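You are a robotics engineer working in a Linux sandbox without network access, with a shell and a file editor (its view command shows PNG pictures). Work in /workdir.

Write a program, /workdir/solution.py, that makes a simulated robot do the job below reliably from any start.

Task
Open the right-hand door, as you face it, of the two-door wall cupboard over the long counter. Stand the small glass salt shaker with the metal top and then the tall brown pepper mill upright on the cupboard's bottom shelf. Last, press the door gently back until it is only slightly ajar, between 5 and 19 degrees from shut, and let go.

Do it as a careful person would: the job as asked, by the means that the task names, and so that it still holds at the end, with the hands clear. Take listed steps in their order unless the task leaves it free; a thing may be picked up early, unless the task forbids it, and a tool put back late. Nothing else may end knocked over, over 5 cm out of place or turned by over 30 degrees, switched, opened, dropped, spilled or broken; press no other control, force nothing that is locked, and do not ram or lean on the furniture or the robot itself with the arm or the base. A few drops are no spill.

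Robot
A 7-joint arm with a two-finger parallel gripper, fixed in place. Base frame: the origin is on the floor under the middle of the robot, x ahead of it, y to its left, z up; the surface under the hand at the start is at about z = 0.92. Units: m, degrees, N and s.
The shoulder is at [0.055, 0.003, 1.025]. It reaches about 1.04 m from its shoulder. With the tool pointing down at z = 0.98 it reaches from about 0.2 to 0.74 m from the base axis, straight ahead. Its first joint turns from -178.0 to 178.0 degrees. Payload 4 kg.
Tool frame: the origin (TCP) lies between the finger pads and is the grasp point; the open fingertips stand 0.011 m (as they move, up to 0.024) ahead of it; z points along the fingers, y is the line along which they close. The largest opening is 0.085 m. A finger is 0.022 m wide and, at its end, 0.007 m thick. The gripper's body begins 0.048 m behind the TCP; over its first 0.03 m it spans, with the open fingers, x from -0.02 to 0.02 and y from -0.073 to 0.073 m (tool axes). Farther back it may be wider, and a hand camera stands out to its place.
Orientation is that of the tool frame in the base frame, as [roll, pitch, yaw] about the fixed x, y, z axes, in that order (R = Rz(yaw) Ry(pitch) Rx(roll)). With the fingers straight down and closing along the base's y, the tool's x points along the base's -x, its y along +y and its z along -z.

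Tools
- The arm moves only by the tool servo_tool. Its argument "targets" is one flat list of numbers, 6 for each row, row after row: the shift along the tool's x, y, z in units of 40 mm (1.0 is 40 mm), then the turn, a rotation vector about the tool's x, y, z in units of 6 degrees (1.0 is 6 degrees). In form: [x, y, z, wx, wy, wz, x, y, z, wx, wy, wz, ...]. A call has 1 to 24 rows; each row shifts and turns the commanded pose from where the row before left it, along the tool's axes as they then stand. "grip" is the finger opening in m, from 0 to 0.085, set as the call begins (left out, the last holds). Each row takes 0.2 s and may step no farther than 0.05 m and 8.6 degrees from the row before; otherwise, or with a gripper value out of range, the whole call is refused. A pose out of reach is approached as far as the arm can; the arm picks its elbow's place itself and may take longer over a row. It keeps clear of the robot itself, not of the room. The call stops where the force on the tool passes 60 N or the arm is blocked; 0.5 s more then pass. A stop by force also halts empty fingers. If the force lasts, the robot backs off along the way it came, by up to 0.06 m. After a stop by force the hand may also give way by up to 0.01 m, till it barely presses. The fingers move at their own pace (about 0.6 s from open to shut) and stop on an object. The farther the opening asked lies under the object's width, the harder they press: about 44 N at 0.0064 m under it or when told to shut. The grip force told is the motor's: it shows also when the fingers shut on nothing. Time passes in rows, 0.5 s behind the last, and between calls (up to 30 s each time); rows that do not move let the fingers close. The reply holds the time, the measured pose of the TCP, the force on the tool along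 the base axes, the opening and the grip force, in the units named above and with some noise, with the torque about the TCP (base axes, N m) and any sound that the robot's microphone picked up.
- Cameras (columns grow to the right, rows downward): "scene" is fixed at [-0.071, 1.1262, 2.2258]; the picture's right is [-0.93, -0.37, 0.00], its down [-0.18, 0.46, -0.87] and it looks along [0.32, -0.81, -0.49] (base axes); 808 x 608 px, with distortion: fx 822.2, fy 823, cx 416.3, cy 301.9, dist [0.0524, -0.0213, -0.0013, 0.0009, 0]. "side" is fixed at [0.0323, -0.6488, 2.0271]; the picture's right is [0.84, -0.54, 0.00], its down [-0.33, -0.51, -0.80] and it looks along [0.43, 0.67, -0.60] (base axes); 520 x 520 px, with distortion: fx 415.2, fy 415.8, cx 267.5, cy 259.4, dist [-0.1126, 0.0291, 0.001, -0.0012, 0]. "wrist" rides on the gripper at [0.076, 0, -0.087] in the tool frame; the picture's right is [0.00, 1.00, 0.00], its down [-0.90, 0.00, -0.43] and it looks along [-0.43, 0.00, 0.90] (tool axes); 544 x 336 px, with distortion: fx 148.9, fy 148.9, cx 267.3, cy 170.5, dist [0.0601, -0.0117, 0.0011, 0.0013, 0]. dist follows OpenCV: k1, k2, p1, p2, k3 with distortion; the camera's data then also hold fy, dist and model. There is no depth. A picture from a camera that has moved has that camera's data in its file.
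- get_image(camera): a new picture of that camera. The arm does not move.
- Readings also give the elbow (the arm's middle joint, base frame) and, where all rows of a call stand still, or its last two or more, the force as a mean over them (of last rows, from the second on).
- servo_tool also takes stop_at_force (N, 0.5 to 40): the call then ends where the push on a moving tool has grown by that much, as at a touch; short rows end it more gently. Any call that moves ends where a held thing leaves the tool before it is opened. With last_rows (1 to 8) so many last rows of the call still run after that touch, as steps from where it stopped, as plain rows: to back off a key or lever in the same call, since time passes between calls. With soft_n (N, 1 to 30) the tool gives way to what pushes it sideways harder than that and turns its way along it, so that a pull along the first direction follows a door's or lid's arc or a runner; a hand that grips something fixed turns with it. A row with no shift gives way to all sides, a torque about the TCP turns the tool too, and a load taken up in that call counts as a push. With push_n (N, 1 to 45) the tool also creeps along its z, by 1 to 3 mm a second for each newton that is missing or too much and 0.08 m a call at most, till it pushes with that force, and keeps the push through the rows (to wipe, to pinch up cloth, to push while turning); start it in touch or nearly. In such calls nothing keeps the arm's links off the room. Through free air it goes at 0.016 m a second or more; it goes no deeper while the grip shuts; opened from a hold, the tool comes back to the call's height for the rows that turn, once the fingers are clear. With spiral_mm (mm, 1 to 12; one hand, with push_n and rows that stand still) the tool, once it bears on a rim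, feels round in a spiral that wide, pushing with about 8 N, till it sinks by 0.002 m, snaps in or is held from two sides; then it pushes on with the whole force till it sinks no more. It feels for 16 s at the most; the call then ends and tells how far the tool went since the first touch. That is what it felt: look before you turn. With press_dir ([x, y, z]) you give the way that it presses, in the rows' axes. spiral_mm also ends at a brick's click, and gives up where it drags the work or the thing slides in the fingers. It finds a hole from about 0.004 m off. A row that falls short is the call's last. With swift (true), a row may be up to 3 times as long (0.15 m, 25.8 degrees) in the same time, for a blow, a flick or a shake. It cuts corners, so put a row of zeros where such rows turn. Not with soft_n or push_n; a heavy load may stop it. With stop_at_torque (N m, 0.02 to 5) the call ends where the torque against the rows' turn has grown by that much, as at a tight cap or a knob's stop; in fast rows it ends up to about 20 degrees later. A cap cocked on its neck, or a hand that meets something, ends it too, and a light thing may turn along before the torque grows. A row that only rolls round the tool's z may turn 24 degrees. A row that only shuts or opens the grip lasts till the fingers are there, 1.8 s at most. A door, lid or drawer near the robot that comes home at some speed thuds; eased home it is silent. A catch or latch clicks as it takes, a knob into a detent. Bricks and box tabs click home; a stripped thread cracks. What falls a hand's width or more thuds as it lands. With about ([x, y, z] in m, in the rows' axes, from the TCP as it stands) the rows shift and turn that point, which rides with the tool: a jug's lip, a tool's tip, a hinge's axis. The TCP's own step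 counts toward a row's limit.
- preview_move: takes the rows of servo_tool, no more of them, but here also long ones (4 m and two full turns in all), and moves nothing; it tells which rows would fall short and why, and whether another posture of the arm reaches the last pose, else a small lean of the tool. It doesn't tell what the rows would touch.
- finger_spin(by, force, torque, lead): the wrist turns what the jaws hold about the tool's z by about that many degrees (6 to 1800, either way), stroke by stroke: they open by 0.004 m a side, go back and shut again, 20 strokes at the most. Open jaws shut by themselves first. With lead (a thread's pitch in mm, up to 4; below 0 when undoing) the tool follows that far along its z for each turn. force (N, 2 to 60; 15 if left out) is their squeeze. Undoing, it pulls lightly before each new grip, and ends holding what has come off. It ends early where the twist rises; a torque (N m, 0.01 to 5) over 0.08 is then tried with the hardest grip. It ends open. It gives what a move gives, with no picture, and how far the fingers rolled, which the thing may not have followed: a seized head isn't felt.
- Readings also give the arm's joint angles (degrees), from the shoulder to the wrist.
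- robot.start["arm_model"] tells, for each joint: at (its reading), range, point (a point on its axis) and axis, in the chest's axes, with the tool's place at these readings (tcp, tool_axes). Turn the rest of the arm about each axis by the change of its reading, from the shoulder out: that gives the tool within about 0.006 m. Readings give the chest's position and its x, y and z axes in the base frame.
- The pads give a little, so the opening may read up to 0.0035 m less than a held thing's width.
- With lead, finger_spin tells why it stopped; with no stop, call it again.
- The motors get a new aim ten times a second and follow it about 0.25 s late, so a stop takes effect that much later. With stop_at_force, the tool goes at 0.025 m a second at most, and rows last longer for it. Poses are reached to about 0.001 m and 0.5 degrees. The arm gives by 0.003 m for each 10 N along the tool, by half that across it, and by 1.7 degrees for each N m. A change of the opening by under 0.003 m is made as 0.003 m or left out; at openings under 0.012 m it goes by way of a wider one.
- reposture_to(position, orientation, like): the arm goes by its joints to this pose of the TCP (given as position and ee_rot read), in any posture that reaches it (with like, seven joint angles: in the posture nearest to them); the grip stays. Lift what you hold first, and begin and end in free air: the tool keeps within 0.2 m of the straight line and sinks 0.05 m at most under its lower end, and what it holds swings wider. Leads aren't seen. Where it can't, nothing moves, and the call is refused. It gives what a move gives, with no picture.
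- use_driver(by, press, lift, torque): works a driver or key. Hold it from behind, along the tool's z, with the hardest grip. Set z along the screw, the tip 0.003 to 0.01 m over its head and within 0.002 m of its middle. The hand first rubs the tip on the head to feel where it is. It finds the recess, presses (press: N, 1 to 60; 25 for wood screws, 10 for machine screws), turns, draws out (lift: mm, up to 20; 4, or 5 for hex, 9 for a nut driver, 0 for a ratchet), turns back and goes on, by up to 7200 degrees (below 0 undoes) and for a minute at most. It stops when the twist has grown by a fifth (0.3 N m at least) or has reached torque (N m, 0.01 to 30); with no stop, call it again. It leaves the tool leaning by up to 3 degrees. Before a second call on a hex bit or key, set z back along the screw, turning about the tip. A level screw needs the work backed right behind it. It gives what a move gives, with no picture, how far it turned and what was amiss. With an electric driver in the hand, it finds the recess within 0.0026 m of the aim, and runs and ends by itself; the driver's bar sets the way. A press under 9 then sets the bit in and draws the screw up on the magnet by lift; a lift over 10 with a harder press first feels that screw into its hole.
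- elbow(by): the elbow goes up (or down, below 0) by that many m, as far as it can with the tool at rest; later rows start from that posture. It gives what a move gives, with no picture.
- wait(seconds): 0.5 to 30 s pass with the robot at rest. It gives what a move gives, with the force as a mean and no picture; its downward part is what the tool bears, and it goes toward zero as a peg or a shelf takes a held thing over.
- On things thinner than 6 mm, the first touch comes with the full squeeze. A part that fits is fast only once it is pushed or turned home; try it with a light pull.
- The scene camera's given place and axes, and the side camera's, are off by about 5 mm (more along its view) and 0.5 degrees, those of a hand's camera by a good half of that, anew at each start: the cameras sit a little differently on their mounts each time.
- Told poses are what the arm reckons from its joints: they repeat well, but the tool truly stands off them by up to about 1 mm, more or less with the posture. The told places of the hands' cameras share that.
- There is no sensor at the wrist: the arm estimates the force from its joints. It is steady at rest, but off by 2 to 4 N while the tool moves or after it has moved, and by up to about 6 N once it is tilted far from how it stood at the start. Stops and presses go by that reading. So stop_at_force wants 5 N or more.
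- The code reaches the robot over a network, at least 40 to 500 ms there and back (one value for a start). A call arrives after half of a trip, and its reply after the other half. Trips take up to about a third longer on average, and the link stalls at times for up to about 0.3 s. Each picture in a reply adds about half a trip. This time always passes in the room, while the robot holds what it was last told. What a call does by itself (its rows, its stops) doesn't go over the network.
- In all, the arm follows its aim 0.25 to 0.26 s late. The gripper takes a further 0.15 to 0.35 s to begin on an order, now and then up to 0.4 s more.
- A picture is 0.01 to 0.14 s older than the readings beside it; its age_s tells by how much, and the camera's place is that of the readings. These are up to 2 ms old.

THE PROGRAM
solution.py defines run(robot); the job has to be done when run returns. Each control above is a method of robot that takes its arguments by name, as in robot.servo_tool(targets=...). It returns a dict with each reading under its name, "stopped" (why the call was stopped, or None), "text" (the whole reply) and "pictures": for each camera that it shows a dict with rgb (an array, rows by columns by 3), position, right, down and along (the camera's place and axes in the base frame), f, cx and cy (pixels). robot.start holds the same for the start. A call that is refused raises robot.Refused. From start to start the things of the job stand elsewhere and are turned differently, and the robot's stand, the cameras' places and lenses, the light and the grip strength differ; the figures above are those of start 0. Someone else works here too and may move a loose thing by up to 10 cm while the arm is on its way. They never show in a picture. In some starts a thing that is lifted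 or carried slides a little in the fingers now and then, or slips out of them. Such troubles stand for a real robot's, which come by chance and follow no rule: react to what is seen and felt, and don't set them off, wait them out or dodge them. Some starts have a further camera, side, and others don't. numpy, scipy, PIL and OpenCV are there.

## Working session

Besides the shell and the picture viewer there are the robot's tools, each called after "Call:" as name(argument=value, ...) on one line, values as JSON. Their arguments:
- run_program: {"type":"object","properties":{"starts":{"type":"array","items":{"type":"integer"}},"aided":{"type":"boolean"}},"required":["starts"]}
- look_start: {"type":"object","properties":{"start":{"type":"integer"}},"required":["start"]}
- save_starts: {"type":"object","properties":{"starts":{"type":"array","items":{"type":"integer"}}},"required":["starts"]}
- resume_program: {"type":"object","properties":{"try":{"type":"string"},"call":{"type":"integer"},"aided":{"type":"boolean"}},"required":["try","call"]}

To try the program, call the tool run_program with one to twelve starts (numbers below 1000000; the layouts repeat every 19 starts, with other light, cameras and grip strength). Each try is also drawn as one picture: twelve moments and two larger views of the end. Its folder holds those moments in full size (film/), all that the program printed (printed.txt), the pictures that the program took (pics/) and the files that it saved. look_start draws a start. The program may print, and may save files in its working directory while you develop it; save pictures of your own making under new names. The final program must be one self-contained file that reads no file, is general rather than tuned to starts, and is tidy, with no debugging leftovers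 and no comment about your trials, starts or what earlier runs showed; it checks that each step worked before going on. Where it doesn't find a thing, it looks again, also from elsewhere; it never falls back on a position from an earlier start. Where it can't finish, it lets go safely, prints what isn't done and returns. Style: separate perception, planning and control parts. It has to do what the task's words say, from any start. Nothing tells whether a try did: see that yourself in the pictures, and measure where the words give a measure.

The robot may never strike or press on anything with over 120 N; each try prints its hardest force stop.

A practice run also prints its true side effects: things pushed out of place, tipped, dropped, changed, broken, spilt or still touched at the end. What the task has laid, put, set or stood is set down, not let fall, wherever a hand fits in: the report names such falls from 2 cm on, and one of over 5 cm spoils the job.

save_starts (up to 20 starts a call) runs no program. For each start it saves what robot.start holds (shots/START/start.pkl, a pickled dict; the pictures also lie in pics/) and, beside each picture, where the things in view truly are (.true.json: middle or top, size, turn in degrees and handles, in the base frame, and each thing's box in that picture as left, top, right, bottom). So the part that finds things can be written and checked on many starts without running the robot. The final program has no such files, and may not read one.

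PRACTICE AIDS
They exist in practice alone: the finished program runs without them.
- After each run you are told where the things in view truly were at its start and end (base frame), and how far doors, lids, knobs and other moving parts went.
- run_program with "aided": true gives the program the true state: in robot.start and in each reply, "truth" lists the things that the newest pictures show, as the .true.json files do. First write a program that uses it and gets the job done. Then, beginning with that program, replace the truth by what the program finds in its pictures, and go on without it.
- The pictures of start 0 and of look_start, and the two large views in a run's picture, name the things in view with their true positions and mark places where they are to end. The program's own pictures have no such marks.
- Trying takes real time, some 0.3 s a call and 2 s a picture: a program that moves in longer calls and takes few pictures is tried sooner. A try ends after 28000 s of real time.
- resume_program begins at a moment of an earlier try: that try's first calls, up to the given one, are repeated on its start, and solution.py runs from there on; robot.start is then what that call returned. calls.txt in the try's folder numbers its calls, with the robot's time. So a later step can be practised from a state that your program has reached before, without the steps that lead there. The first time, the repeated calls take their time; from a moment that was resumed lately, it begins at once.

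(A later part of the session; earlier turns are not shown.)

```bash
cd /workdir && cat src/a_shapes.py src/d_control.py
```

```text
"""Put the salt shaker and the pepper mill away in the wall cupboard and leave its door ajar.

The file has five parts: the shapes of things, perception, planning, control and the job itself.
Lengths are in metres and angles in radians. A pose is [x, y, z, yaw, dip] in the base frame: the
hand with its camera on top and its fingers closing level, heading along yaw and pointing dip below
the horizontal. The kitchen frame has its origin on the floor under the right door's hinge, x into
the cupboard and y along the shut doors; where it lies is found from the pictures.
"""
from dataclasses import dataclass, field, replace

import cv2
import numpy as np
from scipy.spatial.transform import Rotation

DEG = np.pi / 180
UP = np.array([0.0, 0.0, 1.0])


class Trouble(Exception):
    """A step could not be done."""


class Slipped(Trouble):
    """The held item has left the fingers."""


# ======================================================================================
# Shapes
# ======================================================================================

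COUNTER_Z = 0.92
COUNTER_FRONT = -0.438
COUNTER_ENDS = (-0.65, 0.87)
CLUTTER_FRONT = -0.14           # behind this line the counter holds the cooking things
SHELF_Z = 1.478
DOOR_WIDTH, DOOR_THICKNESS = 0.397, 0.018
DOOR_BOTTOM, DOOR_TOP = 1.46, 2.178
CUPBOARD_WIDTH = 0.797
HANDLE_XY = (-0.038, 0.362)     # axis of the upright bar, on the shut door
HANDLE_ENDS = (1.49, 1.65)
HANDLE_RADIUS = 0.006

FULL_GAP = 0.085


@dataclass(frozen=True)
class Item:
    """A round thing to put away."""
    name: str
    height: float
    radius: float
    grip_height: float
    grip_width: float
    dips: tuple                 # dips of the hand that suit it, the best first
    hover: float                # height over the shelf at which it is carried in
    lane: tuple                 # the stretch of the shelf, along y, on which it may stand


SALT = Item("salt shaker", 0.088, 0.021, 0.052, 0.040, (14 * DEG, 8 * DEG, 3 * DEG, 22 * DEG), 0.026, (0.215, 0.32))
PEPPER = Item("pepper mill", 0.180, 0.028, 0.085, 0.050, (2 * DEG, -3 * DEG, 8 * DEG), 0.018, (0.09, 0.32))


def turned(points, angle):
    """Points turned about the z axis."""
    x, y, z = np.moveaxis(np.asarray(points, float), -1, 0)
    c, s = np.cos(angle), np.sin(angle)
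    return np.stack(np.broadcast_arrays(c * x - s * y, s * x + c * y, z), -1)


def nearest_turn(angle, near):
    """The angle, give or take whole turns, that lies nearest to another."""
    return near + (angle - near + np.pi) % (2 * np.pi) - np.pi


def vectors(*parts):
    """Numbers and arrays joined along a new last axis."""
    return np.stack(np.broadcast_arrays(*parts), -1).astype(float)


@dataclass(frozen=True)
class Kitchen:
    """Where the kitchen frame lies in the base frame."""
    x: float
    y: float
    yaw: float

    def to_base(self, points):
        return turned(points, self.yaw) + [self.x, self.y, 0.0]

    def from_base(self, points):
        return turned(np.asarray(points, float) - [self.x, self.y, 0.0], -self.yaw)

    def pose(self, points, yaw, dip):
        """The hand pose at a kitchen point, with a heading in the kitchen frame."""
        return vectors(*np.moveaxis(self.to_base(points), -1, 0), yaw + self.yaw, dip)


def pose_axes(poses):
    """The tool's x, y and z axes as the columns of a matrix."""
    yaw, dip = poses[..., 3], poses[..., 4]
    ahead = vectors(np.cos(yaw) * np.cos(dip), np.sin(yaw) * np.cos(dip), -np.sin(dip))
    across = vectors(np.sin(yaw), -np.cos(yaw), 0.0)
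    return np.stack([np.cross(across, ahead), across, ahead], -1)


def shifted(poses, back=0.0, up=0.0):
    """Poses drawn back level along their heading, and raised."""
    yaw = poses[..., 3]
    return poses + vectors(-back * np.cos(yaw), -back * np.sin(yaw), up, 0.0, 0.0)


def drawn_back(poses, distance):
    """Poses drawn back along the fingers."""
    return shifted(poses, distance * np.cos(poses[..., 4]), distance * np.sin(poses[..., 4]))


@dataclass(frozen=True)
class Hand:
    """The fingers' opening and what they hold."""
    gap: float = FULL_GAP
    item: Item = None
    dip: float = 0.0            # dip at which the item stands upright
    drop: float = 0.0           # how far its foot lies below the TCP


@dataclass(frozen=True)
class Spot:
    """Where an item is: the middle of its foot, and the direction from there to its top."""
    foot: np.ndarray
    axis: np.ndarray = field(default_factory=lambda: UP)

    @property
    def upright(self):
        return self.axis[2] > 0.9

    def point(self, height):
        return self.foot + height * self.axis

    def near(self, other, distance):
        return np.linalg.norm(self.foot - other.foot) < distance and self.axis @ other.axis > 0.9


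@dataclass(frozen=True)
class Room:
    """What is known of the surroundings."""
    kitchen: Kitchen
    door: float = 0.0
    spots: dict = field(default_factory=dict)   # Item -> Spot, in the base frame
    clutter: float = CLUTTER_FRONT

    def with_item(self, item, spot):
        return replace(self, spots={**self.spots, item: spot})

    def without(self, item):
        return replace(self, spots={other: spot for other, spot in self.spots.items() if other != item})


class Arm:
    """Kinematics of the arm, for many postures at once."""

    def __init__(self, start):
        model = start["arm_model"]
        chest, origin = np.array(start["chest axes"]), np.array(start["chest position"])
        self.rest = np.radians(model["at"])
        self.limits = np.radians(model["range"])
        self.points = np.array(model["point"]) @ chest + origin
        self.axes = np.array(model["axis"]) @ chest
        self.axes /= np.linalg.norm(self.axes, axis=1, keepdims=True)
        self.tcp = np.array(model["tcp"]) @ chest + origin
        self.tool = Rotation.from_matrix((np.array(model["tool_axes"]) @ chest).T).as_matrix()
        self.skew = np.cross(np.eye(3), self.axes[:, None])

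    def forward(self, q):
        """The TCP, the tool's axes, and a point on and the direction of each joint's axis."""
        turn = np.broadcast_to(np.eye(3), q.shape[:-1] + (3, 3))
        shift = np.zeros(q.shape[:-1] + (3,))
        points, axes = [], []
        for j, skew in enumerate(self.skew):
            points.append(turn @ self.points[j] + shift)
            axes.append(turn @ self.axes[j])
            angle = (q[..., j] - self.rest[j])[..., None, None]
            turn = turn @ (np.eye(3) + np.sin(angle) * skew + (1 - np.cos(angle)) * (skew @ skew))
            shift = points[j] - turn @ self.points[j]
        return turn @ self.tcp + shift, turn @ self.tool, np.stack(points, -2), np.stack(axes, -2)

    @staticmethod
    def _rates(links):
        """How fast each joint shifts and turns the tool."""
        tcp, _, points, axes = links
        return np.concatenate([np.cross(axes, tcp[:, None] - points), axes], -1)

    def solve(self, q, poses, steps):
        """Reach the poses with the least joint motion, as the servo does.

        Returns the postures, their links, the error left, and how far they are from singular ones.
        """
        wanted = pose_axes(poses)
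        for step in range(steps + 1):
            links = self.forward(q)
            rest = wanted @ links[1].swapaxes(1, 2)
            twist = (rest - rest.swapaxes(1, 2))[:, (2, 0, 1), (1, 2, 0)]
            twist /= np.sqrt(np.maximum(1.0 + np.trace(rest, axis1=1, axis2=2), 1e-6))[:, None]
            error, rates = np.hstack([poses[:, :3] - links[0], twist]), self._rates(links)
            gram = rates.swapaxes(1, 2) @ rates + 1e-5 * np.eye(6)
            if step < steps:
                change = (rates @ np.linalg.solve(gram, error[..., None]))[..., 0]
                change /= np.maximum(1.0, np.abs(change).max(1, keepdims=True) / 0.6)
                q = np.clip(q + change, *self.limits.T)
        return q, links, np.linalg.norm(error, axis=1), np.sqrt(np.linalg.eigvalsh(gram)[:, 0])

    def swivel(self, q):
        """The elbow's height, the joint motion that raises it with the tool at rest, and how fast."""
        links = self.forward(q)
        points, axes = links[2:]
        direction = np.linalg.qr(self._rates(links), mode="complete")[0][..., 6]
        rate = (np.cross(axes[:, :3], points[:, 3:4] - points[:, :3])[..., 2] * direction[:, :3]).sum(1)
        return points[:, 3, 2], direction * np.sign(rate)[:, None], np.abs(rate)

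    def slack(self, q):
        """The smallest distance of a joint from the end of its range."""
        return np.minimum(q - self.limits[:, 0], self.limits[:, 1] - q).min(-1)


class Body:
    """The arm, the hand and its load as a set of balls."""

    ARM_RADII = (0.058, 0.056, 0.058, 0.06, 0.06, 0.058, 0.052, 0.05, 0.05, 0.048, 0.048)
    FINGERS = slice(11, 17)

    def __init__(self, hand):
        half = hand.gap / 2
        advance = np.sqrt(0.0575 ** 2 - (half - 0.0055) ** 2) - 0.044
        finger = [(half + 0.002, advance + 0.002, 0.011), (half + 0.004, advance - 0.018, 0.012),
                  (half + 0.017, advance - 0.040, 0.015), (0.04 + 0.4 * half, -0.058, 0.016),
                  (0.056, -0.08, 0.016)]
        balls = [(0.0, side * y, z, r) for y, z, r in finger for side in (1, -1)]
        balls += [(0.0, 0.0, -0.08, 0.035), (0.0, 0.0, -0.12, 0.039), (0.0, 0.0, -0.165, 0.039),
                  (0.0, 0.0, -0.21, 0.04), (0.0, 0.0, -0.255, 0.05), (-0.035, 0.0, -0.1, 0.023),
                  (0.076, 0.0, -0.095, 0.026), (0.055, 0.025, -0.148, 0.027), (0.055, -0.025, -0.148, 0.027)]
        if hand.item:
            up, r = np.array([np.cos(hand.dip), 0.0, -np.sin(hand.dip)]), hand.item.radius
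            balls += [(*(h - hand.drop) * up, r) for h in np.linspace(r, hand.item.height - r, 5)]
        self.on_tool = np.array(balls)[:, :3]
        self.radii = np.r_[self.ARM_RADII, np.array(balls)[:, 3]]

    def centres(self, links):
        tcp, tool, points, axes = links
        shoulder, elbow, wrist = points[:, 1:2], points[:, 3:4], points[:, 5:6]
        both = np.array([[1.0], [-1.0]])
        return np.concatenate([
            shoulder + np.array([[0.3], [0.55], [0.8]]) * (elbow - shoulder),
            elbow + 0.025 * both * axes[:, 3:4],
            elbow + np.array([[0.22], [0.42], [0.62], [0.8]]) * (wrist - elbow),
            wrist + 0.022 * both * axes[:, 5:6],
            tcp[:, None] + self.on_tool @ tool.swapaxes(1, 2)], 1)


# ======================================================================================
# Control
# ======================================================================================

class Driver:
    """Moves the arm, keeps its latest readings, and notices when a held item is lost."""

    MOST_ROWS, ROW_SHIFT, ROW_TURN = 24, 0.04, 6 * DEG      # the servo's limit and units
    BRISK, STEADY, SLOW, FEELING = 0.03, 0.018, 0.008, 0.001    # strides: the shift in one row
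    TURN_PER_STRIDE = 200 * DEG
    GIVE = 0.00015              # how far the arm yields to each newton across the tool

    def __init__(self, robot):
        self.robot, self.reading = robot, robot.start
        self.loaded = False
        self.pose = np.zeros(5)
        self.anchor()

    @property
    def frame(self):
        """The TCP and the tool's axes as they read."""
        turn = Rotation.from_euler("xyz", self.reading["ee_rot"], degrees=True)
        return np.array(self.reading["position"]), turn.as_matrix()

    @property
    def posture(self):
        return np.radians(self.reading["joint angles"])

    @property
    def gap(self):
        return self.reading["finger_gap"]

    @property
    def force(self):
        return np.array(self.reading["force"])

    def anchor(self):
        """Take the pose as it reads for the one commanded."""
        self.aim = tcp, tool = self.frame
        yaw = nearest_turn(np.arctan2(tool[0, 1], -tool[1, 1]), self.pose[3])
        self.pose = np.r_[tcp, yaw, np.arctan2(-tool[2, 2], tool[2, 0])]

    def _note(self, reading):
        self.reading = reading
        if reading["stopped"]:
            self.anchor()
        if self.loaded and (self.gap < 0.02 or "left the tool" in (reading["stopped"] or "")):
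            self.loaded = False
            raise Slipped("the item slipped out of the fingers")

    def rest(self, seconds=0.5):
        self._note(self.robot.wait(seconds=seconds))

    def grip(self, gap):
        self.loaded = False
        self._note(self.robot.servo_tool(targets=[0.0] * 24, grip=float(gap)))

    def raise_elbow(self, by):
        self._note(self.robot.elbow(by=float(by)))
        self.anchor()

    def glide(self, poses, stride, **options):
        """Run the tool straight from pose to pose. Tells whether it got to the last one."""
        steps, turn = [self.pose], max(stride * self.TURN_PER_STRIDE, 2 * DEG)
        for pose in np.atleast_2d(poses):
            span = pose - steps[-1]
            count = int(max(np.linalg.norm(span[:3]) / stride, np.linalg.norm(span[3:]) / turn)) + 1
            steps += list(steps_between(steps[-1], pose, count))
        for k in range(1, len(steps), self.MOST_ROWS):
            rows = np.concatenate([self._row(pose) for pose in steps[k:k + self.MOST_ROWS]])
            self._note(self.robot.servo_tool(targets=rows.tolist(), **options))
            if self.reading["stopped"] or np.linalg.norm(self.frame[0] - self.aim[0]) > 0.015:
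                self.anchor()
                return False
        return True

    def _row(self, pose):
        """The servo's row that takes the commanded pose on to the given one."""
        tcp, tool = self.aim
        self.pose, self.aim = pose, (pose[:3], pose_axes(pose))
        turn = Rotation.from_matrix(tool.T @ self.aim[1]).as_rotvec()
        return np.r_[(pose[:3] - tcp) @ tool / self.ROW_SHIFT, turn / self.ROW_TURN]

    def follow(self, poses, stride, **options):
        """Glide along a path that begins near by, whatever whole turns its yaw is counted with."""
        poses = np.atleast_2d(poses)
        self.pose = np.r_[self.pose[:3], nearest_turn(self.pose[3], poses[0, 3]), self.pose[4]]
        return self.glide(poses, stride, **options)

    def lower_till_borne(self, pose, leeway):
        """Lower the load towards a pose, and by the leeway beyond, till something bears it. Tells whether it does."""
        for _ in range(6):
            self.rest()
            height = self.frame[0][2]
            if self.follow(shifted(pose, up=-leeway), self.FEELING, stop_at_force=6):
                return False
            # A stop well above the pose counts only if the tool gets no farther when tried again.
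            reached = self.frame[0][2]
            if reached < pose[2] + 0.003 or reached > height - 0.004:
                return True
        return False

    def swing(self, poses, hinge, least_gap):
        """Take a gripped handle along its arc, yielding where it pulls towards the hinge or away from it."""
        free, offset = self.force, np.zeros(5)
        for piece in np.array_split(poses, 5):
            if not self.follow(piece + offset, self.STEADY) or self.gap < least_gap:
                return False
            outward = unit((self.pose[:3] - hinge) * [1.0, 1.0, 0.0])
            push = (self.force - free) @ outward
            offset[:3] += self.GIVE * (push - np.clip(push, -3, 3)) * outward
        return True
```

```bash
cd /workdir && cat src/b_perception.py
```

```text
# ======================================================================================
# Perception
# ======================================================================================

class Picture:
    """A camera's picture, made ready for matching outlines against it."""

    FINE, COARSE = 0.8, 1.8         # widths in pixels at which edges are looked for

    def __init__(self, data, centres, radii):
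        """The balls given stand for the robot; what lies behind them is left out."""
        self.position = np.array(data["position"], float)
        self.axes = np.array([data["right"], data["down"], data["along"]], float)
        self.focal = np.array([data["f"], data.get("fy", data["f"])])
        self.centre = np.array([data["cx"], data["cy"]])
        height, width = data["rgb"].shape[:2]
        matrix = np.array([[self.focal[0], 0, self.centre[0]], [0, self.focal[1], self.centre[1]], [0, 0, 1]])
        maps = cv2.initUndistortRectifyMap(matrix, np.array(data.get("dist", np.zeros(5)), float), None, matrix,
                                           (width, height), cv2.CV_32FC1)
        rgb = cv2.remap(data["rgb"], *maps, cv2.INTER_CUBIC, borderMode=cv2.BORDER_REPLICATE)
        red, green, blue = cv2.split(np.log(rgb.astype(np.float32) + 10))
        light, warmth, greenness = (red + green + blue) / 3, red - (green + blue) / 2, green - (red + blue) / 2
        reach = self._free_reach(width, height, centres, radii)
        reach[(maps[0] < 1) | (maps[0] > width - 2) | (maps[1] < 1) | (maps[1] > height - 2)] = 0
        self.colours = cv2.merge([cv2.GaussianBlur(layer, (0, 0), 1.0) for layer in (light, warmth, greenness)] + [reach])
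        self.edges = {scale: cv2.merge([*self._edge_field([light, 1.5 * warmth], scale), reach])
                      for scale in (self.FINE, self.COARSE)}

    def _free_reach(self, width, height, centres, radii):
        """How far the camera sees at each pixel before it meets the robot."""
        pixels = np.stack(np.meshgrid(np.arange(1.5, width, 4), np.arange(1.5, height, 4)), -1)
        rays = np.concatenate([(pixels - self.centre) / self.focal, np.ones(pixels.shape[:2] + (1,))], -1) @ self.axes
        rays /= np.linalg.norm(rays, axis=-1, keepdims=True)
        offsets = centres - self.position
        along, outside = rays @ offsets.T, (offsets ** 2).sum(1) - radii ** 2
        reach = np.where((along > 0) & (along ** 2 > outside) & (outside > 0), along, 9.0).min(-1, initial=9.0)
        return cv2.resize(reach.astype(np.float32), (width, height), interpolation=cv2.INTER_NEAREST)

    @staticmethod
    def _edge_field(layers, scale):
        """Each pixel's edge as a vector at twice its direction, as long as the edge stands out nearby."""
        xx = yy = xy = 0.0
        for layer in layers:
            down, right = np.gradient(cv2.GaussianBlur(layer, (0, 0), scale) * scale)
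            xx, yy, xy = xx + right * right, yy + down * down, xy + right * down
        xx, yy, xy = (cv2.GaussianBlur(layer, (0, 0), 1.1 * scale) for layer in (xx, yy, xy))
        norm = xx + yy + 1.5 * cv2.GaussianBlur(xx + yy, (0, 0), 4 * scale) + 0.008 ** 2
        return (yy - xx) / norm, -2 * xy / norm

    def _sample(self, layers, points):
        """The layers at the points, 0 where these are hidden; whether they are seen; their slopes to the camera."""
        local = (points - self.position) @ self.axes.T
        slopes = local[..., :2] / np.maximum(local[..., 2:], 1e-3)
        pixels = np.clip(slopes * self.focal + self.centre, -9, 9999).reshape(-1, 2).astype(np.float32)
        rows = np.pad(pixels, ((0, -len(pixels) % 512), (0, 0))).reshape(-1, 512, 2)
        values = cv2.remap(layers, rows, None, cv2.INTER_LINEAR).reshape(-1, layers.shape[2])[:len(pixels)]
        values = values.reshape(local.shape[:-1] + (-1,))
        seen = (local[..., 2] > 0.01) & (values[..., -1] ** 2 > (local * local).sum(-1))
        return values[..., :-1] * seen[..., None], seen, slopes

    def colour(self, points):
        """Light, warmth and greenness at the points, and whether they are seen."""
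        return self._sample(self.colours, points)[:2]

    def alignment(self, points, tangents, scale):
        """How well an edge runs through each point along its tangent, from -1 to 1, and whether it is seen."""
        edges, seen, slopes = self._sample(self.edges[scale], points)
        local = tangents @ self.axes.T
        right, down = np.moveaxis(local[..., :2] - slopes * local[..., 2:], -1, 0)
        both = right * right + down * down + 1e-12
        return (edges[..., 0] * (right * right - down * down) + edges[..., 1] * 2 * right * down) / both, seen


def unit(vector):
    return vector / (np.linalg.norm(vector, axis=-1, keepdims=True) + 1e-12)


def lattice(*axes):
    """All combinations of the values, one to a row."""
    return np.stack(np.meshgrid(*axes, indexing="ij"), -1).reshape(-1, len(axes))


def square(point, half):
    """The ranges of x and y around a point."""
    return (point[0] - half, point[0] + half), (point[1] - half, point[1] + half)


def in_batches(score, guesses, size=2000):
    return np.concatenate([score(guesses[k:k + size]) for k in range(0, len(guesses), size)])


def peaks(guesses, scores, apart, count):
    """The best guesses, each farther than apart from the better ones in one of its values."""
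    scores, kept = scores.copy(), []
    while len(kept) < count and np.isfinite(scores).any():
        kept.append(guesses[scores.argmax()])
        scores[(np.abs(guesses - kept[-1]) <= apart).all(1)] = -np.inf
    return kept


def climb(score, guess, steps, rounds=4):
    """The best guess near the given one, and its score, by ever finer lattices."""
    offsets = lattice(*[np.unique(np.arange(-2, 3) * step) for step in steps])
    for _ in range(rounds):
        scores = score(guess + offsets)
        guess, offsets = guess + offsets[scores.argmax()], offsets / 2
    return guess, scores.max()


def search(score, guesses, apart, steps, count=5):
    """The best fit and its score: the guesses are sifted by coarse edges, the best improved by fine ones."""
    scores = in_batches(lambda batch: score(batch, Picture.COARSE), guesses)
    return max((climb(lambda batch: score(batch, Picture.FINE), guess, steps)
                for guess in peaks(guesses, scores, apart, count)), key=lambda fit: fit[1])


def strokes(*lines):
    """Points along straight lines, each given by its ends and a count, and the tangents there."""
    points = [np.linspace(first, last, count) for first, last, count in lines]
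    tangents = [np.tile(unit(np.subtract(last, first)), (count, 1)) for first, last, count in lines]
    return np.concatenate(points), np.concatenate(tangents)


class CupboardFinder:
    """Finds the kitchen frame and the door's angle by the edges of the counter and the cupboard.

    A guess is the hinge's x and y, the yaw, and a rise that makes up for the camera's error.
    """

    FRAME, SEEN_TOP = 0.071, 2.0    # width of the doors' frames; height up to which edges are used

    @classmethod
    def _door_score(cls, picture, hinges, yaws, mirrored, scale):
        """The match of a door that runs from each hinge along the y axis, turned by the yaw."""
        flip = np.array([1.0, -1.0 if mirrored else 1.0, 1.0])
        low, rail, top, inner = DOOR_BOTTOM, DOOR_BOTTOM + cls.FRAME, cls.SEEN_TOP, DOOR_WIDTH - cls.FRAME
        points, tangents = strokes(
            ((0, 0.01, low), (0, DOOR_WIDTH - 0.01, low), 16), ((0, cls.FRAME, rail), (0, inner, rail), 10),
            ((0, 0, low), (0, 0, top), 16), ((0, DOOR_WIDTH, low), (0, DOOR_WIDTH, top), 16),
            ((0, cls.FRAME, rail), (0, cls.FRAME, top), 10), ((0, inner, rail), (0, inner, top), 10))
        hinges, yaws = hinges[:, None], yaws[:, None]
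        face = picture.alignment(hinges + turned(points * flip, yaws), turned(tangents * flip, yaws), scale)[0]
        return np.hstack([face, cls._bar_score(picture, hinges + turned([*HANDLE_XY, 0.0] * flip, yaws), scale)]).mean(1)

    @staticmethod
    def _bar_score(picture, feet, scale):
        """The match of points on both flanks of a handle's bar."""
        aside = HANDLE_RADIUS * unit(np.cross(feet - picture.position, UP))
        bar = feet + np.linspace(*HANDLE_ENDS, 14)[1:-1, None] * UP
        return picture.alignment(np.hstack([bar + aside, bar - aside]), UP, scale)[0]

    @classmethod
    def _score(cls, pictures, guesses, scale):
        hinges, yaws = guesses[:, (0, 1, 3)], guesses[:, 2]
        others = hinges + turned([0.0, CUPBOARD_WIDTH, 0.0], yaws)
        return sum(cls._door_score(picture, origins, yaws, mirrored, scale) / 2
                   for picture in pictures for origins, mirrored in ((hinges, False), (others, True)))

    @staticmethod
    def _rim_score(pictures, points, inward):
        """How well the green counter's rim runs through the points."""
        total = 0.0
        for picture in pictures:
            (on, seen_on), (off, seen_off) = picture.colour(points + 0.012 * inward), picture.colour(points - 0.012 * inward)
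            greener = np.clip((on[..., 2] - off[..., 2]) / 0.06, -1, 1) * (seen_on & seen_off)
            total += (greener * np.maximum(picture.alignment(points, np.cross(inward, UP), Picture.COARSE)[0], 0)).mean(1)
        return total

    @classmethod
    def _counter_fronts(cls, pictures):
        """Lines that may be the counter's front edge: the yaw, and the distance from the base axis."""
        def score(lines):
            points = turned(vectors(lines[:, 1:], np.linspace(-0.8, 0.8, 60), COUNTER_Z), lines[:, :1])
            return cls._rim_score(pictures, points, turned([1.0, 0.0, 0.0], lines[:, :1]))
        lines = lattice(np.arange(-90, 90) * DEG, np.arange(0.05, 0.6, 0.008))
        return peaks(lines, in_batches(score, lines), (6 * DEG, 0.04), 3)

    @classmethod
    def kitchen(cls, pictures):
        """The kitchen frame, looked for everywhere, and how well it matches."""
        right, left = ((COUNTER_FRONT, y, COUNTER_Z) for y in COUNTER_ENDS)
        rim, along = strokes((np.add(left, (0.25, 0, 0)), left, 10), (left, right, 50), (right, np.add(right, (0.25, 0, 0)), 10))

        def score(guesses, scale):
            origins, yaws = guesses[:, None, (0, 1, 3)], guesses[:, 2:3]
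            return (cls._score(pictures, guesses, scale)
                    + cls._rim_score(pictures, origins + turned(rim, yaws), turned(np.cross(UP, along), yaws)))
        guesses = np.vstack([lattice(distance - COUNTER_FRONT + np.arange(-3, 4) * 0.008, np.arange(-0.9, 0.5, 0.01),
                                     yaw + np.arange(-2, 3) * DEG, [0.0])
                             for yaw, distance in cls._counter_fronts(pictures)])
        guesses[:, :2] = turned(guesses[:, :3], guesses[:, 2])[:, :2]
        guess, match = search(score, guesses, (0.015, 0.015, 5 * DEG, 1.0), (0.004, 0.004, 0.5 * DEG, 0.0))
        return Kitchen(*guess[:3]), match

    @classmethod
    def refined(cls, picture, kitchen):
        """The kitchen frame from a close look at the shut doors, and how well it matches."""
        shifts = np.arange(-6, 7) * 0.008
        guesses = lattice(kitchen.x + shifts, kitchen.y + shifts, kitchen.yaw + np.arange(-2, 3) * DEG, (-0.004, 0.0, 0.004))
        guess, match = search(lambda batch, scale: cls._score([picture], batch, scale), guesses,
                              (0.015, 0.015, 5 * DEG, 1.0), (0.003, 0.003, 0.4 * DEG, 0.002))
        # The handle's place is seen well, the yaw no better than it was known before.
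        yaw = (guess[2] + kitchen.yaw) / 2
        hinge = Kitchen(*guess[:3]).to_base([*HANDLE_XY, 0.0]) - turned([*HANDLE_XY, 0.0], yaw)
        return Kitchen(*hinge[:2], yaw), match

    @classmethod
    def door(cls, pictures, kitchen, least=-1 * DEG, most=112 * DEG):
        """The right door's angle, and how well it matches."""
        def score(angles, scale):
            hinges = np.tile([kitchen.x, kitchen.y, 0.0], (len(angles), 1))
            return np.mean([cls._door_score(picture, hinges, kitchen.yaw + angles, False, scale) for picture in pictures], 0)
        angles = np.arange(least, most, 0.25 * DEG)
        scores = (score(angles, Picture.FINE) + score(angles, Picture.COARSE)) / 2
        return angles[scores.argmax()], scores.max()


def mount_error(picture, tcp, tool):
    """How far the hand's camera sits from its told place, in the tool frame, by the open finger pads."""
    y, out, tip, root = FULL_GAP / 2, FULL_GAP / 2 + 0.007, 0.0095, -0.028
    points, tangents = strokes(
        ((0.011, y + 0.001, tip), (0.011, out - 0.001, tip), 8), ((0.009, y, tip), (-0.009, y, tip), 10),
        ((-0.011, y, tip - 0.002), (-0.011, y, root + 0.004), 12), ((0.011, out, tip - 0.001), (0.011, out, tip - 0.009), 6),
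        ((0.011, y + 0.0005, tip - 0.003), (0.011, y + 0.0005, root + 0.002), 6), ((0.011, y + 0.002, root), (0.011, out - 0.001, root), 4))
    points, tangents = (np.vstack([values, values * [1, -1, 1]]) for values in (points, tangents))

    def score(errors, scale):
        return picture.alignment(tcp + (points - errors[:, None]) @ tool.T, tangents @ tool.T, scale)[0].mean(1)
    return search(score, lattice(*[np.arange(-8, 9) * 0.0015] * 3), 0.003, (0.001,) * 3)


@dataclass(frozen=True)
class Look:
    """How an item shows in pictures."""
    profile: tuple              # heights and radii up its side, as far as the rounded top
    rounding: float             # radius of the top's edge
    knob: tuple                 # height and radius of the metal ball on top
    body: tuple                 # heights between which it has its own colour
    warmer: float               # how much redder than the counter that colour is
    browner: tuple              # how much browner it is: too little, fitting from and to, too much
    droop: float                # how far its top hangs when it lies


LOOKS = {SALT: Look(((0.005, 0.0192), (0.058, 0.0173), (0.0735, 0.017)), 0.012, (0.073, 0.0162), (0.012, 0.042),
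                    0.1, (-0.3, -0.1, 0.26, 0.4), 3.5 * DEG),
         PEPPER: Look(((0.0025, 0.027), (0.052, 0.0245), (0.12, 0.0213), (0.153, 0.0237)), 0.013, (0.1745, 0.0065), (0.02, 0.15),
                      0.25, (0.1, 0.33, 0.8, 1.1), 1.6 * DEG)}


@dataclass(frozen=True)
class Sighting:
    """Where an item seems to be."""
    spot: Spot
    support: float              # by how much the pictures match better than chance, in all
    close: float                # the match in the first picture, the hand's


class ItemFinder:
    """Finds a round item by its outline and its colour. A search returns a Spot and its match."""

    CHANCE, CLEAR = 0.3, 0.42   # matches that mean nothing, and that can be relied on from near by

    def __init__(self, item):
        self.item, self.look = item, LOOKS[item]
        heights, radii = np.transpose(self.look.profile)
        self.heights = np.linspace(heights[0], heights[-1], 12)[:, None]
        self.radii = np.interp(self.heights, heights, radii)
        self.slopes = np.gradient(self.radii[:, 0], self.heights[:, 0])[:, None]

    def outline(self, feet, axes, camera):
        """Points and tangents of the two flanks, the foot, the top and the knob as a camera sees them."""
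        feet, axes = feet[:, None], axes[:, None]
        level = ((camera - feet) * axes).sum(-1, keepdims=True)
        towards = camera - feet - level * axes
        distance = np.linalg.norm(towards, axis=-1, keepdims=True) + 1e-6
        towards = towards / distance
        aside = np.cross(axes, towards)
        cosines = np.clip((self.radii + self.slopes * (level - self.heights)) / distance, -0.9, 0.9)
        parts = []
        for side in (1, -1):
            outward = cosines * towards + side * np.sqrt(1 - cosines ** 2) * aside
            parts.append((feet + self.heights * axes + self.radii * outward, axes + self.slopes * outward))
        angles = np.linspace(-60, 60, 7)[:, None] * DEG
        outward = np.cos(angles) * np.sign(level) * towards + np.sin(angles) * aside
        parts.append((feet + self.heights[0] * axes + self.radii[0] * outward, np.cross(axes, outward)))
        for height, ring, radius, turns in ((self.heights[-1], self.radii[-1] - self.look.rounding, self.look.rounding, angles),
                                            (self.look.knob[0], 0.0, self.look.knob[1], 2.6 * angles)):
            view = unit(feet + height * axes - camera)
            normals = np.cos(turns) * np.cross(aside, view) + np.sin(turns) * aside
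            outward = unit(normals - (normals * axes).sum(-1, keepdims=True) * axes)
            parts.append((feet + height * axes + ring * outward + radius * normals, np.cross(normals, view)))
        return parts

    def _edge_score(self, picture, feet, axes, scale):
        one, other, foot, top, knob = (picture.alignment(*part, scale)[0].mean(1)
                                       for part in self.outline(feet, axes, picture.position))
        return 0.17 * (one + other + np.minimum(one, other) + foot + top) + 0.15 * knob

    def _colour_score(self, picture, feet, axes):
        """How well the item's colour stands out from the counter on all four sides, and its metal glints."""
        feet, axes, radius = feet[:, None], axes[:, None], self.item.radius
        view = unit(feet + self.item.height / 2 * axes - picture.position)
        aside = unit(np.cross(view, axes))
        along, across = np.cross(aside, view), np.linspace(-0.4, 0.4, 4)[:, None] * radius * aside
        body = feet + np.linspace(*self.look.body, 4)[:, None] * axes
        top = feet + self.heights[-1] * axes + across
        inside, seen_inside = picture.colour(np.stack([body + 0.35 * radius * aside, body - 0.35 * radius * aside, body, top]))
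        beside, seen_beside = picture.colour(np.stack([body + 1.6 * radius * aside, body - 1.6 * radius * aside,
                                                       feet + across - 1.5 * radius * along, top + 1.5 * radius * along]))
        lighter, warmer, _ = np.moveaxis(inside - beside, -1, 0)
        fit = np.minimum(np.clip(warmer / self.look.warmer, -1, 1),
                         np.interp(warmer - 0.15 * lighter, self.look.browner, (-1, 1, 1, -1)))
        sides = (fit * (seen_inside & seen_beside)).mean(2)
        order = np.arange(0.5, 16)[:, None]
        spiral = 0.8 * np.sqrt(order / 16) * (np.cos(2.4 * order) * aside + np.sin(2.4 * order) * along)
        knob, seen = picture.colour(feet + self.look.knob[0] * axes + self.look.knob[1] * spiral)
        glint = np.clip((knob[..., 0].std(1) - 0.06) / 0.12, 0, 1) * seen.all(1)
        return 0.5 * sides.mean(0) + 0.15 * sides.min(0) + 0.35 * glint * np.clip(2 * sides.mean(0), 0, 1)

    def _search(self, pictures, place, guesses, apart, steps, colour, count=4):
        """place turns guesses into feet and axes; colour is the weight given to the colour."""
        def score(batch, scale):
            placed = place(batch)
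            return np.mean([self._edge_score(picture, *placed, scale) + colour * self._colour_score(picture, *placed)
                            for picture in pictures], 0)
        if colour and len(guesses) > 4000:
            likeness = in_batches(lambda batch: self._colour_score(pictures[0], *place(batch)), guesses)
            guesses = guesses[np.argsort(-likeness)[:4000]]
        guess, match = search(score, guesses, apart, steps, count)
        return Spot(*(values[0] for values in place(guess[None]))), match

    def standing(self, pictures, kitchen, area, level=COUNTER_Z):
        """Upright in an area of the kitchen frame, given as the ranges of x and y."""
        def place(guesses):
            return kitchen.to_base(vectors(*guesses.T, level)), np.tile(UP, (len(guesses), 1))
        guesses = lattice(*(np.arange(low, high + 0.001, 0.006) for low, high in area))
        return self._search(pictures, place, guesses, 0.02, (0.003, 0.003), 0.4 if level == COUNTER_Z else 0.0)

    def lying(self, pictures, kitchen, area, headings=np.arange(0, 360, 10) * DEG):
        """On its side on the counter, with its middle in the area and its top along one of the headings."""
        def place(guesses):
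            axes = turned([np.cos(self.look.droop), 0.0, -np.sin(self.look.droop)], guesses[:, 2])
            below = kitchen.to_base(vectors(*guesses.T[:2], COUNTER_Z + self.item.radius))
            return below - axes * [1.0, 1.0, 0.0] * self.item.height / 2, axes
        guesses = lattice(*(np.arange(low, high + 0.001, 0.008) for low, high in area), headings)
        return self._search(pictures, place, guesses, (0.03, 0.03, 60 * DEG), (0.003, 0.003, 3 * DEG), 0.4, 8)

    def again(self, pictures, kitchen, spot, leeway):
        """Much as it is at a spot on the counter, within a leeway."""
        area = square(kitchen.from_base(spot.point(self.item.height / 2)), leeway)
        if spot.upright:
            return self.standing(pictures, kitchen, area)
        return self.lying(pictures, kitchen, area, np.arctan2(spot.axis[1], spot.axis[0]) + np.array([-8, 0, 8]) * DEG)

    def sightings(self, pictures, kitchen, area, upright):
        """The best find in each picture of an area of the counter, held against all of them."""
        found = []
        for picture in pictures:
            spot, match = (self.standing if upright else self.lying)([picture], kitchen, area)
            if match > self.CHANCE:
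                spots, matches = zip(*(self.again([other], kitchen, spot, 0.024) for other in pictures))
                support = np.maximum(np.array(matches) - self.CHANCE, 0).sum()
                found.append(Sighting(spots[0] if matches[0] > self.CLEAR else spot, support, matches[0]))
        return found

    def held(self, picture, tcp, tool, hand):
        """How far the foot of the item between the fingers hangs below the TCP, and the match."""
        axis = np.cos(hand.dip) * tool[:, 0] - np.sin(hand.dip) * tool[:, 2]

        def score(guesses, scale):
            feet = tcp - guesses[:, :1] * axis + guesses[:, 1:] * np.cross(axis, tool[:, 1])
            return (self._edge_score(picture, feet, np.tile(axis, (len(feet), 1)), scale)
                    - 0.04 * (guesses[:, 1] / 0.005) ** 2)
        guesses = lattice(np.arange(hand.drop - 0.006, self.item.height - 0.008, 0.001), np.arange(-2, 3) * 0.002)
        guess, match = search(score, guesses, (0.005, 0.01), (0.0005, 0.001))
        return guess[0], match


class Eyes:
    """Takes pictures and makes them ready."""

    def __init__(self, robot, arm, driver):
        self.robot, self.arm, self.driver = robot, arm, driver
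        self.cameras = sorted(robot.start["pictures"], key=lambda camera: camera != "wrist")
        self.mount_errors = []

    def _ready(self, camera, data):
        body, (tcp, tool) = Body(Hand(self.driver.gap)), self.driver.frame
        if camera == "wrist":
            if self.driver.gap > FULL_GAP - 0.001 and len(self.mount_errors) < 5:
                self.mount_errors.append(mount_error(Picture(data, np.zeros((0, 3)), np.zeros(0)), tcp, tool)[0])
            data = {**data, "position": data["position"] + tool @ np.median(self.mount_errors or [np.zeros(3)], axis=0)}
        return Picture(data, body.centres(self.arm.forward(self.driver.posture[None]))[0], body.radii)

    def first(self):
        """The pictures given at the start, the hand's first."""
        return [self._ready(camera, self.robot.start["pictures"][camera]) for camera in self.cameras]

    def look(self, camera="wrist"):
        return self._ready(camera, self.robot.get_image(camera=camera)["pictures"][camera])

    def look_round(self):
        """New pictures from all cameras, the hand's first."""
        return [self.look(camera) for camera in self.cameras]
```

```bash
cd /workdir && sed -n 1,330p src/c_planning.py
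```

```text
# ======================================================================================
# Planning
# ======================================================================================

def box_distance(points, low, high):
    x, y, z = (np.maximum(np.maximum(low[k] - points[..., k], points[..., k] - high[k]), 0)
               for k in range(3))
    return np.sqrt(x * x + y * y + z * z)


def rod_distance(points, start, end):
    along, offset = np.subtract(end, start), points - start
    share = np.clip((offset * along).sum(-1) / (along * along).sum(-1), 0, 1)
    return np.linalg.norm(offset - share[..., None] * along, axis=-1)


def item_distance(points, item, spot):
    offset = points - spot.foot
    along = offset @ spot.axis
    aside = np.sqrt(np.maximum((offset * offset).sum(-1) - along * along, 0))
    return np.hypot(np.maximum(aside - item.radius, 0), np.maximum(np.maximum(-along, along - item.height), 0))


class Clearance:
    """Distances of the arm, the hand and its load, all taken as balls, from their surroundings."""

    FURNITURE = (                                                       # boxes, kitchen frame
        ((COUNTER_FRONT, -0.70, 0.0), (0.4, 0.9, COUNTER_Z)),           # counter
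        ((0.14, -0.90, 0.0), (0.4, 0.9, 1.22)),                         # bottles at the wall
        ((-0.50, 0.86, 0.0), (0.4, 2.0, 1.15)),                         # cooker and pans
        ((-0.20, 0.85, 1.55), (0.4, 2.0, 2.5)),                         # cooker hood
        ((0.26, -2.0, 0.0), (0.4, 2.0, 2.5)),                           # wall and its rail
        ((-2.0, -2.0, 0.0), (0.4, -0.80, 2.5)),                         # end wall
        ((DOOR_THICKNESS, 0.0, DOOR_BOTTOM), (0.4, 0.4, SHELF_Z)),      # bottom shelf
        ((0.0, 0.0, DOOR_BOTTOM), (0.4, 0.028, 2.5)),                   # side and hinges
        ((0.03, 0.0, 1.694), (0.4, 0.4, 2.5)),                          # upper shelves
        ((0.0, 0.4, DOOR_BOTTOM), (0.4, CUPBOARD_WIDTH, 2.5)),          # left half
        ((-0.045, 0.428, 1.485), (0.0, 0.442, 1.655)))                  # left handle
    LOOSE = ((COUNTER_FRONT + 0.01, -0.9, 0.0), (0.4, 0.9, COUNTER_Z + PEPPER.height))
    DOOR = (((0.0, 0.0, DOOR_BOTTOM), (DOOR_THICKNESS, DOOR_WIDTH, DOOR_TOP)),
            ((-0.045, 0.355, 1.485), (0.0, 0.369, 1.655)))
    STAND = (((-0.05, 0.16, 0.7), (-0.05, 0.16, 1.5), 0.032),           # rods, base frame: mast
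             ((-0.025, 0.125, 1.55), (-0.025, 0.195, 1.55), 0.072))    # head on the mast

    def __init__(self, room, hand, aloft=False):
        """Aloft, the space that loose things may take up on the counter is shunned as well.

        It is out of bounds while an item's place is unknown, and else counts as a little tight.
        """
        self.room = room
        self.boxes = self.FURNITURE + (((room.clutter, -0.9, 0.0), (0.4, 0.9, 1.075)),)
        all_known = len(room.spots) + bool(hand.item) == 2
        self.loose_gap = np.inf if not aloft else 0.033 if all_known else -np.inf
        self.body = Body(hand)
        self.radii = self.body.radii

    def __call__(self, links, door=None):
        """The clearance of each ball. With door angles given, the fingers may touch the door."""
        balls, shoulder, elbow = self.body.centres(links), links[2][:, 1:2], links[2][:, 3:4]
        local = self.room.kitchen.from_base(balls)
        gaps = [box_distance(local, *box) for box in self.boxes]
        gaps += [item_distance(balls, item, spot) for item, spot in self.room.spots.items()]
        on_door = turned(local, -self.room.door if door is None else -door[:, None])
        to_door = np.minimum(*(box_distance(on_door, *box) for box in self.DOOR))
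        if door is not None:
            to_door[:, Body.FINGERS] = np.inf
        to_self = np.minimum(rod_distance(balls, shoulder, elbow),
                             rod_distance(balls, shoulder, shoulder - [0.0, 0.0, 0.4])) - 0.06
        to_self[:, :8] = np.inf
        for start, end, radius in self.STAND:
            to_self = np.minimum(to_self, rod_distance(balls, start, end) - radius)
        gaps += [to_door, np.maximum(box_distance(local, *self.LOOSE), self.loose_gap + self.radii)]
        # The arm also watches out for the robot itself, so half the margin will do there.
        return np.minimum(np.minimum.reduce(gaps) - self.radii, 2 * (to_self - self.radii))


@dataclass
class Option:
    """One way to do a manoeuvre."""
    cost: float
    choice: np.ndarray
    first: np.ndarray           # the posture at its beginning


class Manoeuvre:
    """A family of tool paths for the servo, one for each choice of values within bounds."""
    bounds = ()

    def path(self, choice):
        """The poses, with the steps along the last axis but one."""
        raise NotImplementedError

    def doors(self, choice):
        """The door's angle at each step, where the hand works the door."""
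        return None

    def dislike(self, choice):
        """The cost of a choice as such."""
        return 0.0

    def stages(self, room):
        """The room and the hand at each step."""
        raise NotImplementedError


def steps_between(first, last, count):
    """count evenly spaced poses after first, up to last."""
    share = np.arange(1, count + 1)[:, None] / count
    return first[..., None, :] + share * (last - first)[..., None, :]


class View(Manoeuvre):
    """Aim the hand's camera at a point of the kitchen frame.

    Chosen are the hand's heading and dip, and its distance from the point.
    """

    def __init__(self, room, point, headings, dips, distances):
        self.kitchen, self.point = room.kitchen, np.asarray(point, float)
        self.bounds = (headings, dips, distances)

    def path(self, choice):
        heading, dip, distance = choice[..., :1], choice[..., 1:2], choice[..., 2:3]
        return drawn_back(self.kitchen.pose(self.point, heading, dip), distance)

    def dislike(self, choice):
        low, high = np.array(self.bounds).T
        return (((2 * choice - low - high) / (high - low)) ** 2).sum(-1)

    def stages(self, room):
        return [(room, Hand())]


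class Pull(Manoeuvre):
    """Take the handle, swing the door, and draw back. The hand swivels on the round bar.

    Chosen are the door's final angle, the hand's heading against the door at first and at last,
    and its dip.
    """
    GAP, RELEASE_GAP, HEIGHT, RETREAT = 0.05, 0.032, 1.55, 0.09
    PAD_MIDDLE = 0.003          # how far ahead of the TCP the bar is held
    APPROACH, ARC = 4, 20

    def __init__(self, room, final_angles):
        self.kitchen, self.door = room.kitchen, room.door
        self.bounds = (final_angles, (-25 * DEG, 20 * DEG), (-68 * DEG, 20 * DEG), (-40 * DEG, 0.0))

    def doors(self, choice):
        share = np.r_[np.zeros(self.APPROACH), np.linspace(0, 1, self.ARC + 1), np.ones(3)]
        return self.door + share * (choice[..., :1] - self.door)

    def path(self, choice):
        door = self.doors(choice)
        share = (door - self.door) / (choice[..., :1] - self.door)
        heading = door + choice[..., 1:2] + share * (choice[..., 2:3] - choice[..., 1:2])
        poses = self.kitchen.pose(turned([*HANDLE_XY, self.HEIGHT], door), heading, choice[..., 3:4])
        back = np.r_[np.linspace(0.13, 0, self.APPROACH + 1), np.zeros(self.ARC), np.linspace(0, self.RETREAT, 4)[1:]]
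        return shifted(poses, back + self.PAD_MIDDLE)

    def dislike(self, choice):
        final, first, last, dip = choice.T
        return (3.0 * (self.bounds[0][1] - final) + 12.0 * np.maximum(88 * DEG - final, 0) + 3.0 * first ** 2
                + 0.5 * (dip + 15 * DEG) ** 2 + 8.0 * np.maximum(-last - 45 * DEG, 0) ** 2)

    def stages(self, room):
        return ([(room, Hand(self.GAP))] * (self.APPROACH + 1) + [(room, Hand(0.012))] * (self.ARC - 1)
                + [(room, Hand(self.RELEASE_GAP))] * 4)


class Press(Manoeuvre):
    """Press the door towards shut with the closed fingertips on its bottom rail, and draw back.

    Chosen are the distance from the hinge, the hand's heading against the door at first and at
    last, and its dip.
    """
    HEIGHT, STAND_OFF = 1.495, 0.07
    APPROACH, ARC = 2, 20
    bounds = ((0.22, 0.29), (-60 * DEG, 30 * DEG), (-35 * DEG, 35 * DEG), (-60 * DEG, -5 * DEG))

    def __init__(self, room, final):
        self.kitchen, self.door, self.final = room.kitchen, room.door, final

    def doors(self, choice):
        angles = np.r_[[self.door] * self.APPROACH, np.linspace(self.door, self.final, self.ARC + 1),
                       [self.final] * 2]
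        return np.broadcast_to(angles, choice.shape[:-1] + angles.shape)

    def path(self, choice):
        door, dip = self.doors(choice), choice[..., 3:4]
        share = (door - self.door) / (self.final - self.door)
        slant = choice[..., 1:2] + share * (choice[..., 2:3] - choice[..., 1:2])
        tip = ((0.024 * np.cos(dip) + 0.011 * np.abs(np.sin(dip))) * np.cos(slant)
               + 0.007 * np.abs(np.sin(slant)))
        off = self.STAND_OFF * np.r_[1.0, 0.5, np.zeros(self.ARC + 1), 0.6, 1.2]
        on_door = vectors(-tip - off, choice[..., :1], self.HEIGHT + 0.02 * np.sin(dip))
        return self.kitchen.pose(turned(on_door, door), door + slant, dip)

    def dislike(self, choice):
        radius, first, last, dip = choice.T
        return 5.0 * (0.29 - radius) + 1.0 * first ** 2 + 3.0 * last ** 2 + (dip + 25 * DEG) ** 2

    def stages(self, room):
        return [(room, Hand(0.0))] * (self.APPROACH + self.ARC + 3)


class Pick(Manoeuvre):
    """Come down to an item, grip it so that it is upright when the hand is at a given dip, and lift it.

    Chosen are the heading; how far the item is brought in from the counter's edge on its way up;
    the distance and the dip for the look from above that comes first; and how much lower than
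    usual a steep hand stays, to pass under the door.
    """
    NEAR, GRIP = 4, 6
    HIGH_Z, LIFT = 1.16, 0.21
    STEEP_DIPS = (35 * DEG, 55 * DEG, 80 * DEG)
    STEEP_REACH = 0.036         # how far down from an item's top a steep hand can grip it

    def __init__(self, room, item, dip):
        self.kitchen, self.item, spot = room.kitchen, item, room.spots[item]
        self.hand = Hand(item.grip_width, item, dip, item.grip_height if dip in item.dips else item.height - self.STEEP_REACH)
        self.point, self.dip = spot.point(self.hand.drop), dip + np.arccos(spot.axis[2])
        self.point[2] = max(self.point[2], COUNTER_Z + 0.027)       # keeps the fingertips off the counter
        self.gap = FULL_GAP if spot.upright else min(item.grip_width + 0.03, FULL_GAP)
        self.free_behind = 0.055 if self.dip < 30 * DEG else 0.16   # so far the counter is taken to be free
        headings = (-np.pi, np.pi) if spot.upright else (np.arctan2(spot.axis[1], spot.axis[0]),) * 2
        inward = max(COUNTER_FRONT + 0.14 - self.kitchen.from_base(self.point)[0], 0)
        self.bounds = (headings, (0.0, inward), (0.09, 0.16), 0.7 * self.dip + np.array([10, 45]) * DEG,
                       (0.0, 0.0 if self.dip < 30 * DEG else 0.1))

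    def path(self, choice):
        heading, inward, distance, look, lower = (choice[..., k:k + 1] for k in range(5))
        grip = vectors(*self.point, heading, self.dip)
        share = np.array([1.0, 0.72, 0.45, 0.2, 0.03, 0.0, 0.0])
        approach = drawn_back(grip, np.array([0.085, 0.085, 0.085, 0.08, 0.06, 0.03, 0.0]) + share * (distance - 0.085))
        approach[..., 2] += share * (self.HIGH_Z - lower - approach[..., :1, 2])
        approach[..., 4] += share * (look - self.dip)
        rise = vectors(inward * [0.0, 0.3, 0.7, 1.0, 1.0], 0.0, (self.LIFT - lower) * [0.1, 0.3, 0.5, 0.75, 1.0])
        lift = grip + vectors(*np.moveaxis(turned(rise, self.kitchen.yaw), -1, 0), 0.0, 0.0)
        return np.concatenate([approach, lift], -2)

    def dislike(self, choice):
        _, inward, distance, look, lower = choice.T
        return (12.0 * (self.bounds[1][1] - inward) + 60.0 * (distance - 0.13) ** 2
                + 3.0 * (look - np.mean(self.bounds[3])) ** 2 + 8.0 * lower)

    def stages(self, room):
        room = replace(room, clutter=max(room.clutter, self.kitchen.from_base(self.point)[0] + self.free_behind))
        return ([(room, Hand(self.gap))] * (self.NEAR + 1) + [(room.without(self.item), Hand(self.gap))] * 2
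                + [(room.without(self.item), self.hand)] * 5)


class Place(Manoeuvre):
    """Carry the held item in over the shelf, set it down and draw back.

    Chosen are its place in the kitchen frame, the heading, and a slight lean that lends the arm more reach.
    """
    OVER, DOWN = 5, 6
    SURFACE = SHELF_Z

    def __init__(self, room, hand):
        self.kitchen, self.hand = room.kitchen, hand
        self.gap = hand.item.grip_width + 0.02
        self.bounds = ((0.04 + hand.item.radius, 0.12), hand.item.lane, (-40 * DEG, 40 * DEG), (0.0, 6 * DEG))

    def spot(self, choice):
        return Spot(self.kitchen.to_base([choice[0], choice[1], self.SURFACE]))

    def down(self, choice):
        x, y, heading, lean = (choice[..., k:k + 1] for k in range(4))
        height = self.SURFACE + self.hand.drop + lean * self.hand.item.radius
        return shifted(self.kitchen.pose(vectors(x, y, height), heading, self.hand.dip - lean), lean * self.hand.drop)

    def path(self, choice):
        back = np.r_[np.linspace(1, 0, self.OVER + 1), 0.0, 0.25, 0.5, 0.75, 1.0]
        up = np.array([1.0, 1.0, 1.0, 1.0, 0.75, 0.5, 0.0, 0.1, 0.3, 0.6, 0.9])
        return shifted(self.down(choice), back * (choice[..., :1] + 0.07) / np.cos(choice[..., 2:3]),
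                       up * self.hand.item.hover)

    def dislike(self, choice):
        x, y, heading, lean = choice.T
        leave_room = 10.0 * (self.bounds[1][1] - y) if self.hand.item is SALT else 0.0
        return 30.0 * np.maximum(0.10 - x, 0) + 0.5 * heading ** 2 + 25.0 * lean + leave_room

    def stages(self, room):
        return [(room, self.hand)] * (self.OVER + 1) + [(room, Hand(self.gap))] * 5


class SetDown(Place):
    """Stand the held item on the free part of the counter, and draw back and up."""
    SURFACE = COUNTER_Z

    def __init__(self, room, hand):
        super().__init__(room, hand)
        self.others = [spot.point(item.height / 2) for item, spot in room.spots.items()]
        self.bounds = ((-0.34, -0.22), (-0.2, 0.5), (-np.pi, np.pi), (0.0, 0.0))

    def path(self, choice):
        poses = drawn_back(self.down(choice), np.r_[np.zeros(self.DOWN + 1), 0.04, 0.08, 0.1, 0.1])
        poses[..., 2] += [0.15, 0.12, 0.095, 0.07, 0.045, 0.02, 0.0, 0.0, 0.0, 0.0, 0.0]
        poses[..., -2:, 2] += [0.5, 1.0] * np.maximum(Pick.HIGH_Z - poses[..., -1:, 2], 0)
        return poses

    def dislike(self, choice):
        points = self.down(choice)[:, 0, :3]
        crowding = sum(np.maximum(0.25 - np.linalg.norm(points - other, axis=1), 0) for other in self.others)
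        return 20.0 * (crowding + np.maximum(np.abs(np.linalg.norm(points[:, :2], axis=1) - 0.5) - 0.05, 0))


@dataclass
class Plan:
    """A way to a manoeuvre, and the choice made for it."""
    cost: float
    manoeuvre: Manoeuvre
    choice: np.ndarray
    legs: np.ndarray            # rows: a pose to go straight to, then a height for the elbow (or NaN)
    last: np.ndarray            # the posture at the manoeuvre's end
    origin: int = 0             # which of the given beginnings it sets out from

    @property
    def path(self):
        return self.manoeuvre.path(self.choice)


@dataclass
class Trials:
    """Many motions rehearsed side by side. One that fails gets an infinite cost."""
    q: np.ndarray
    pose: np.ndarray
    cost: np.ndarray
```

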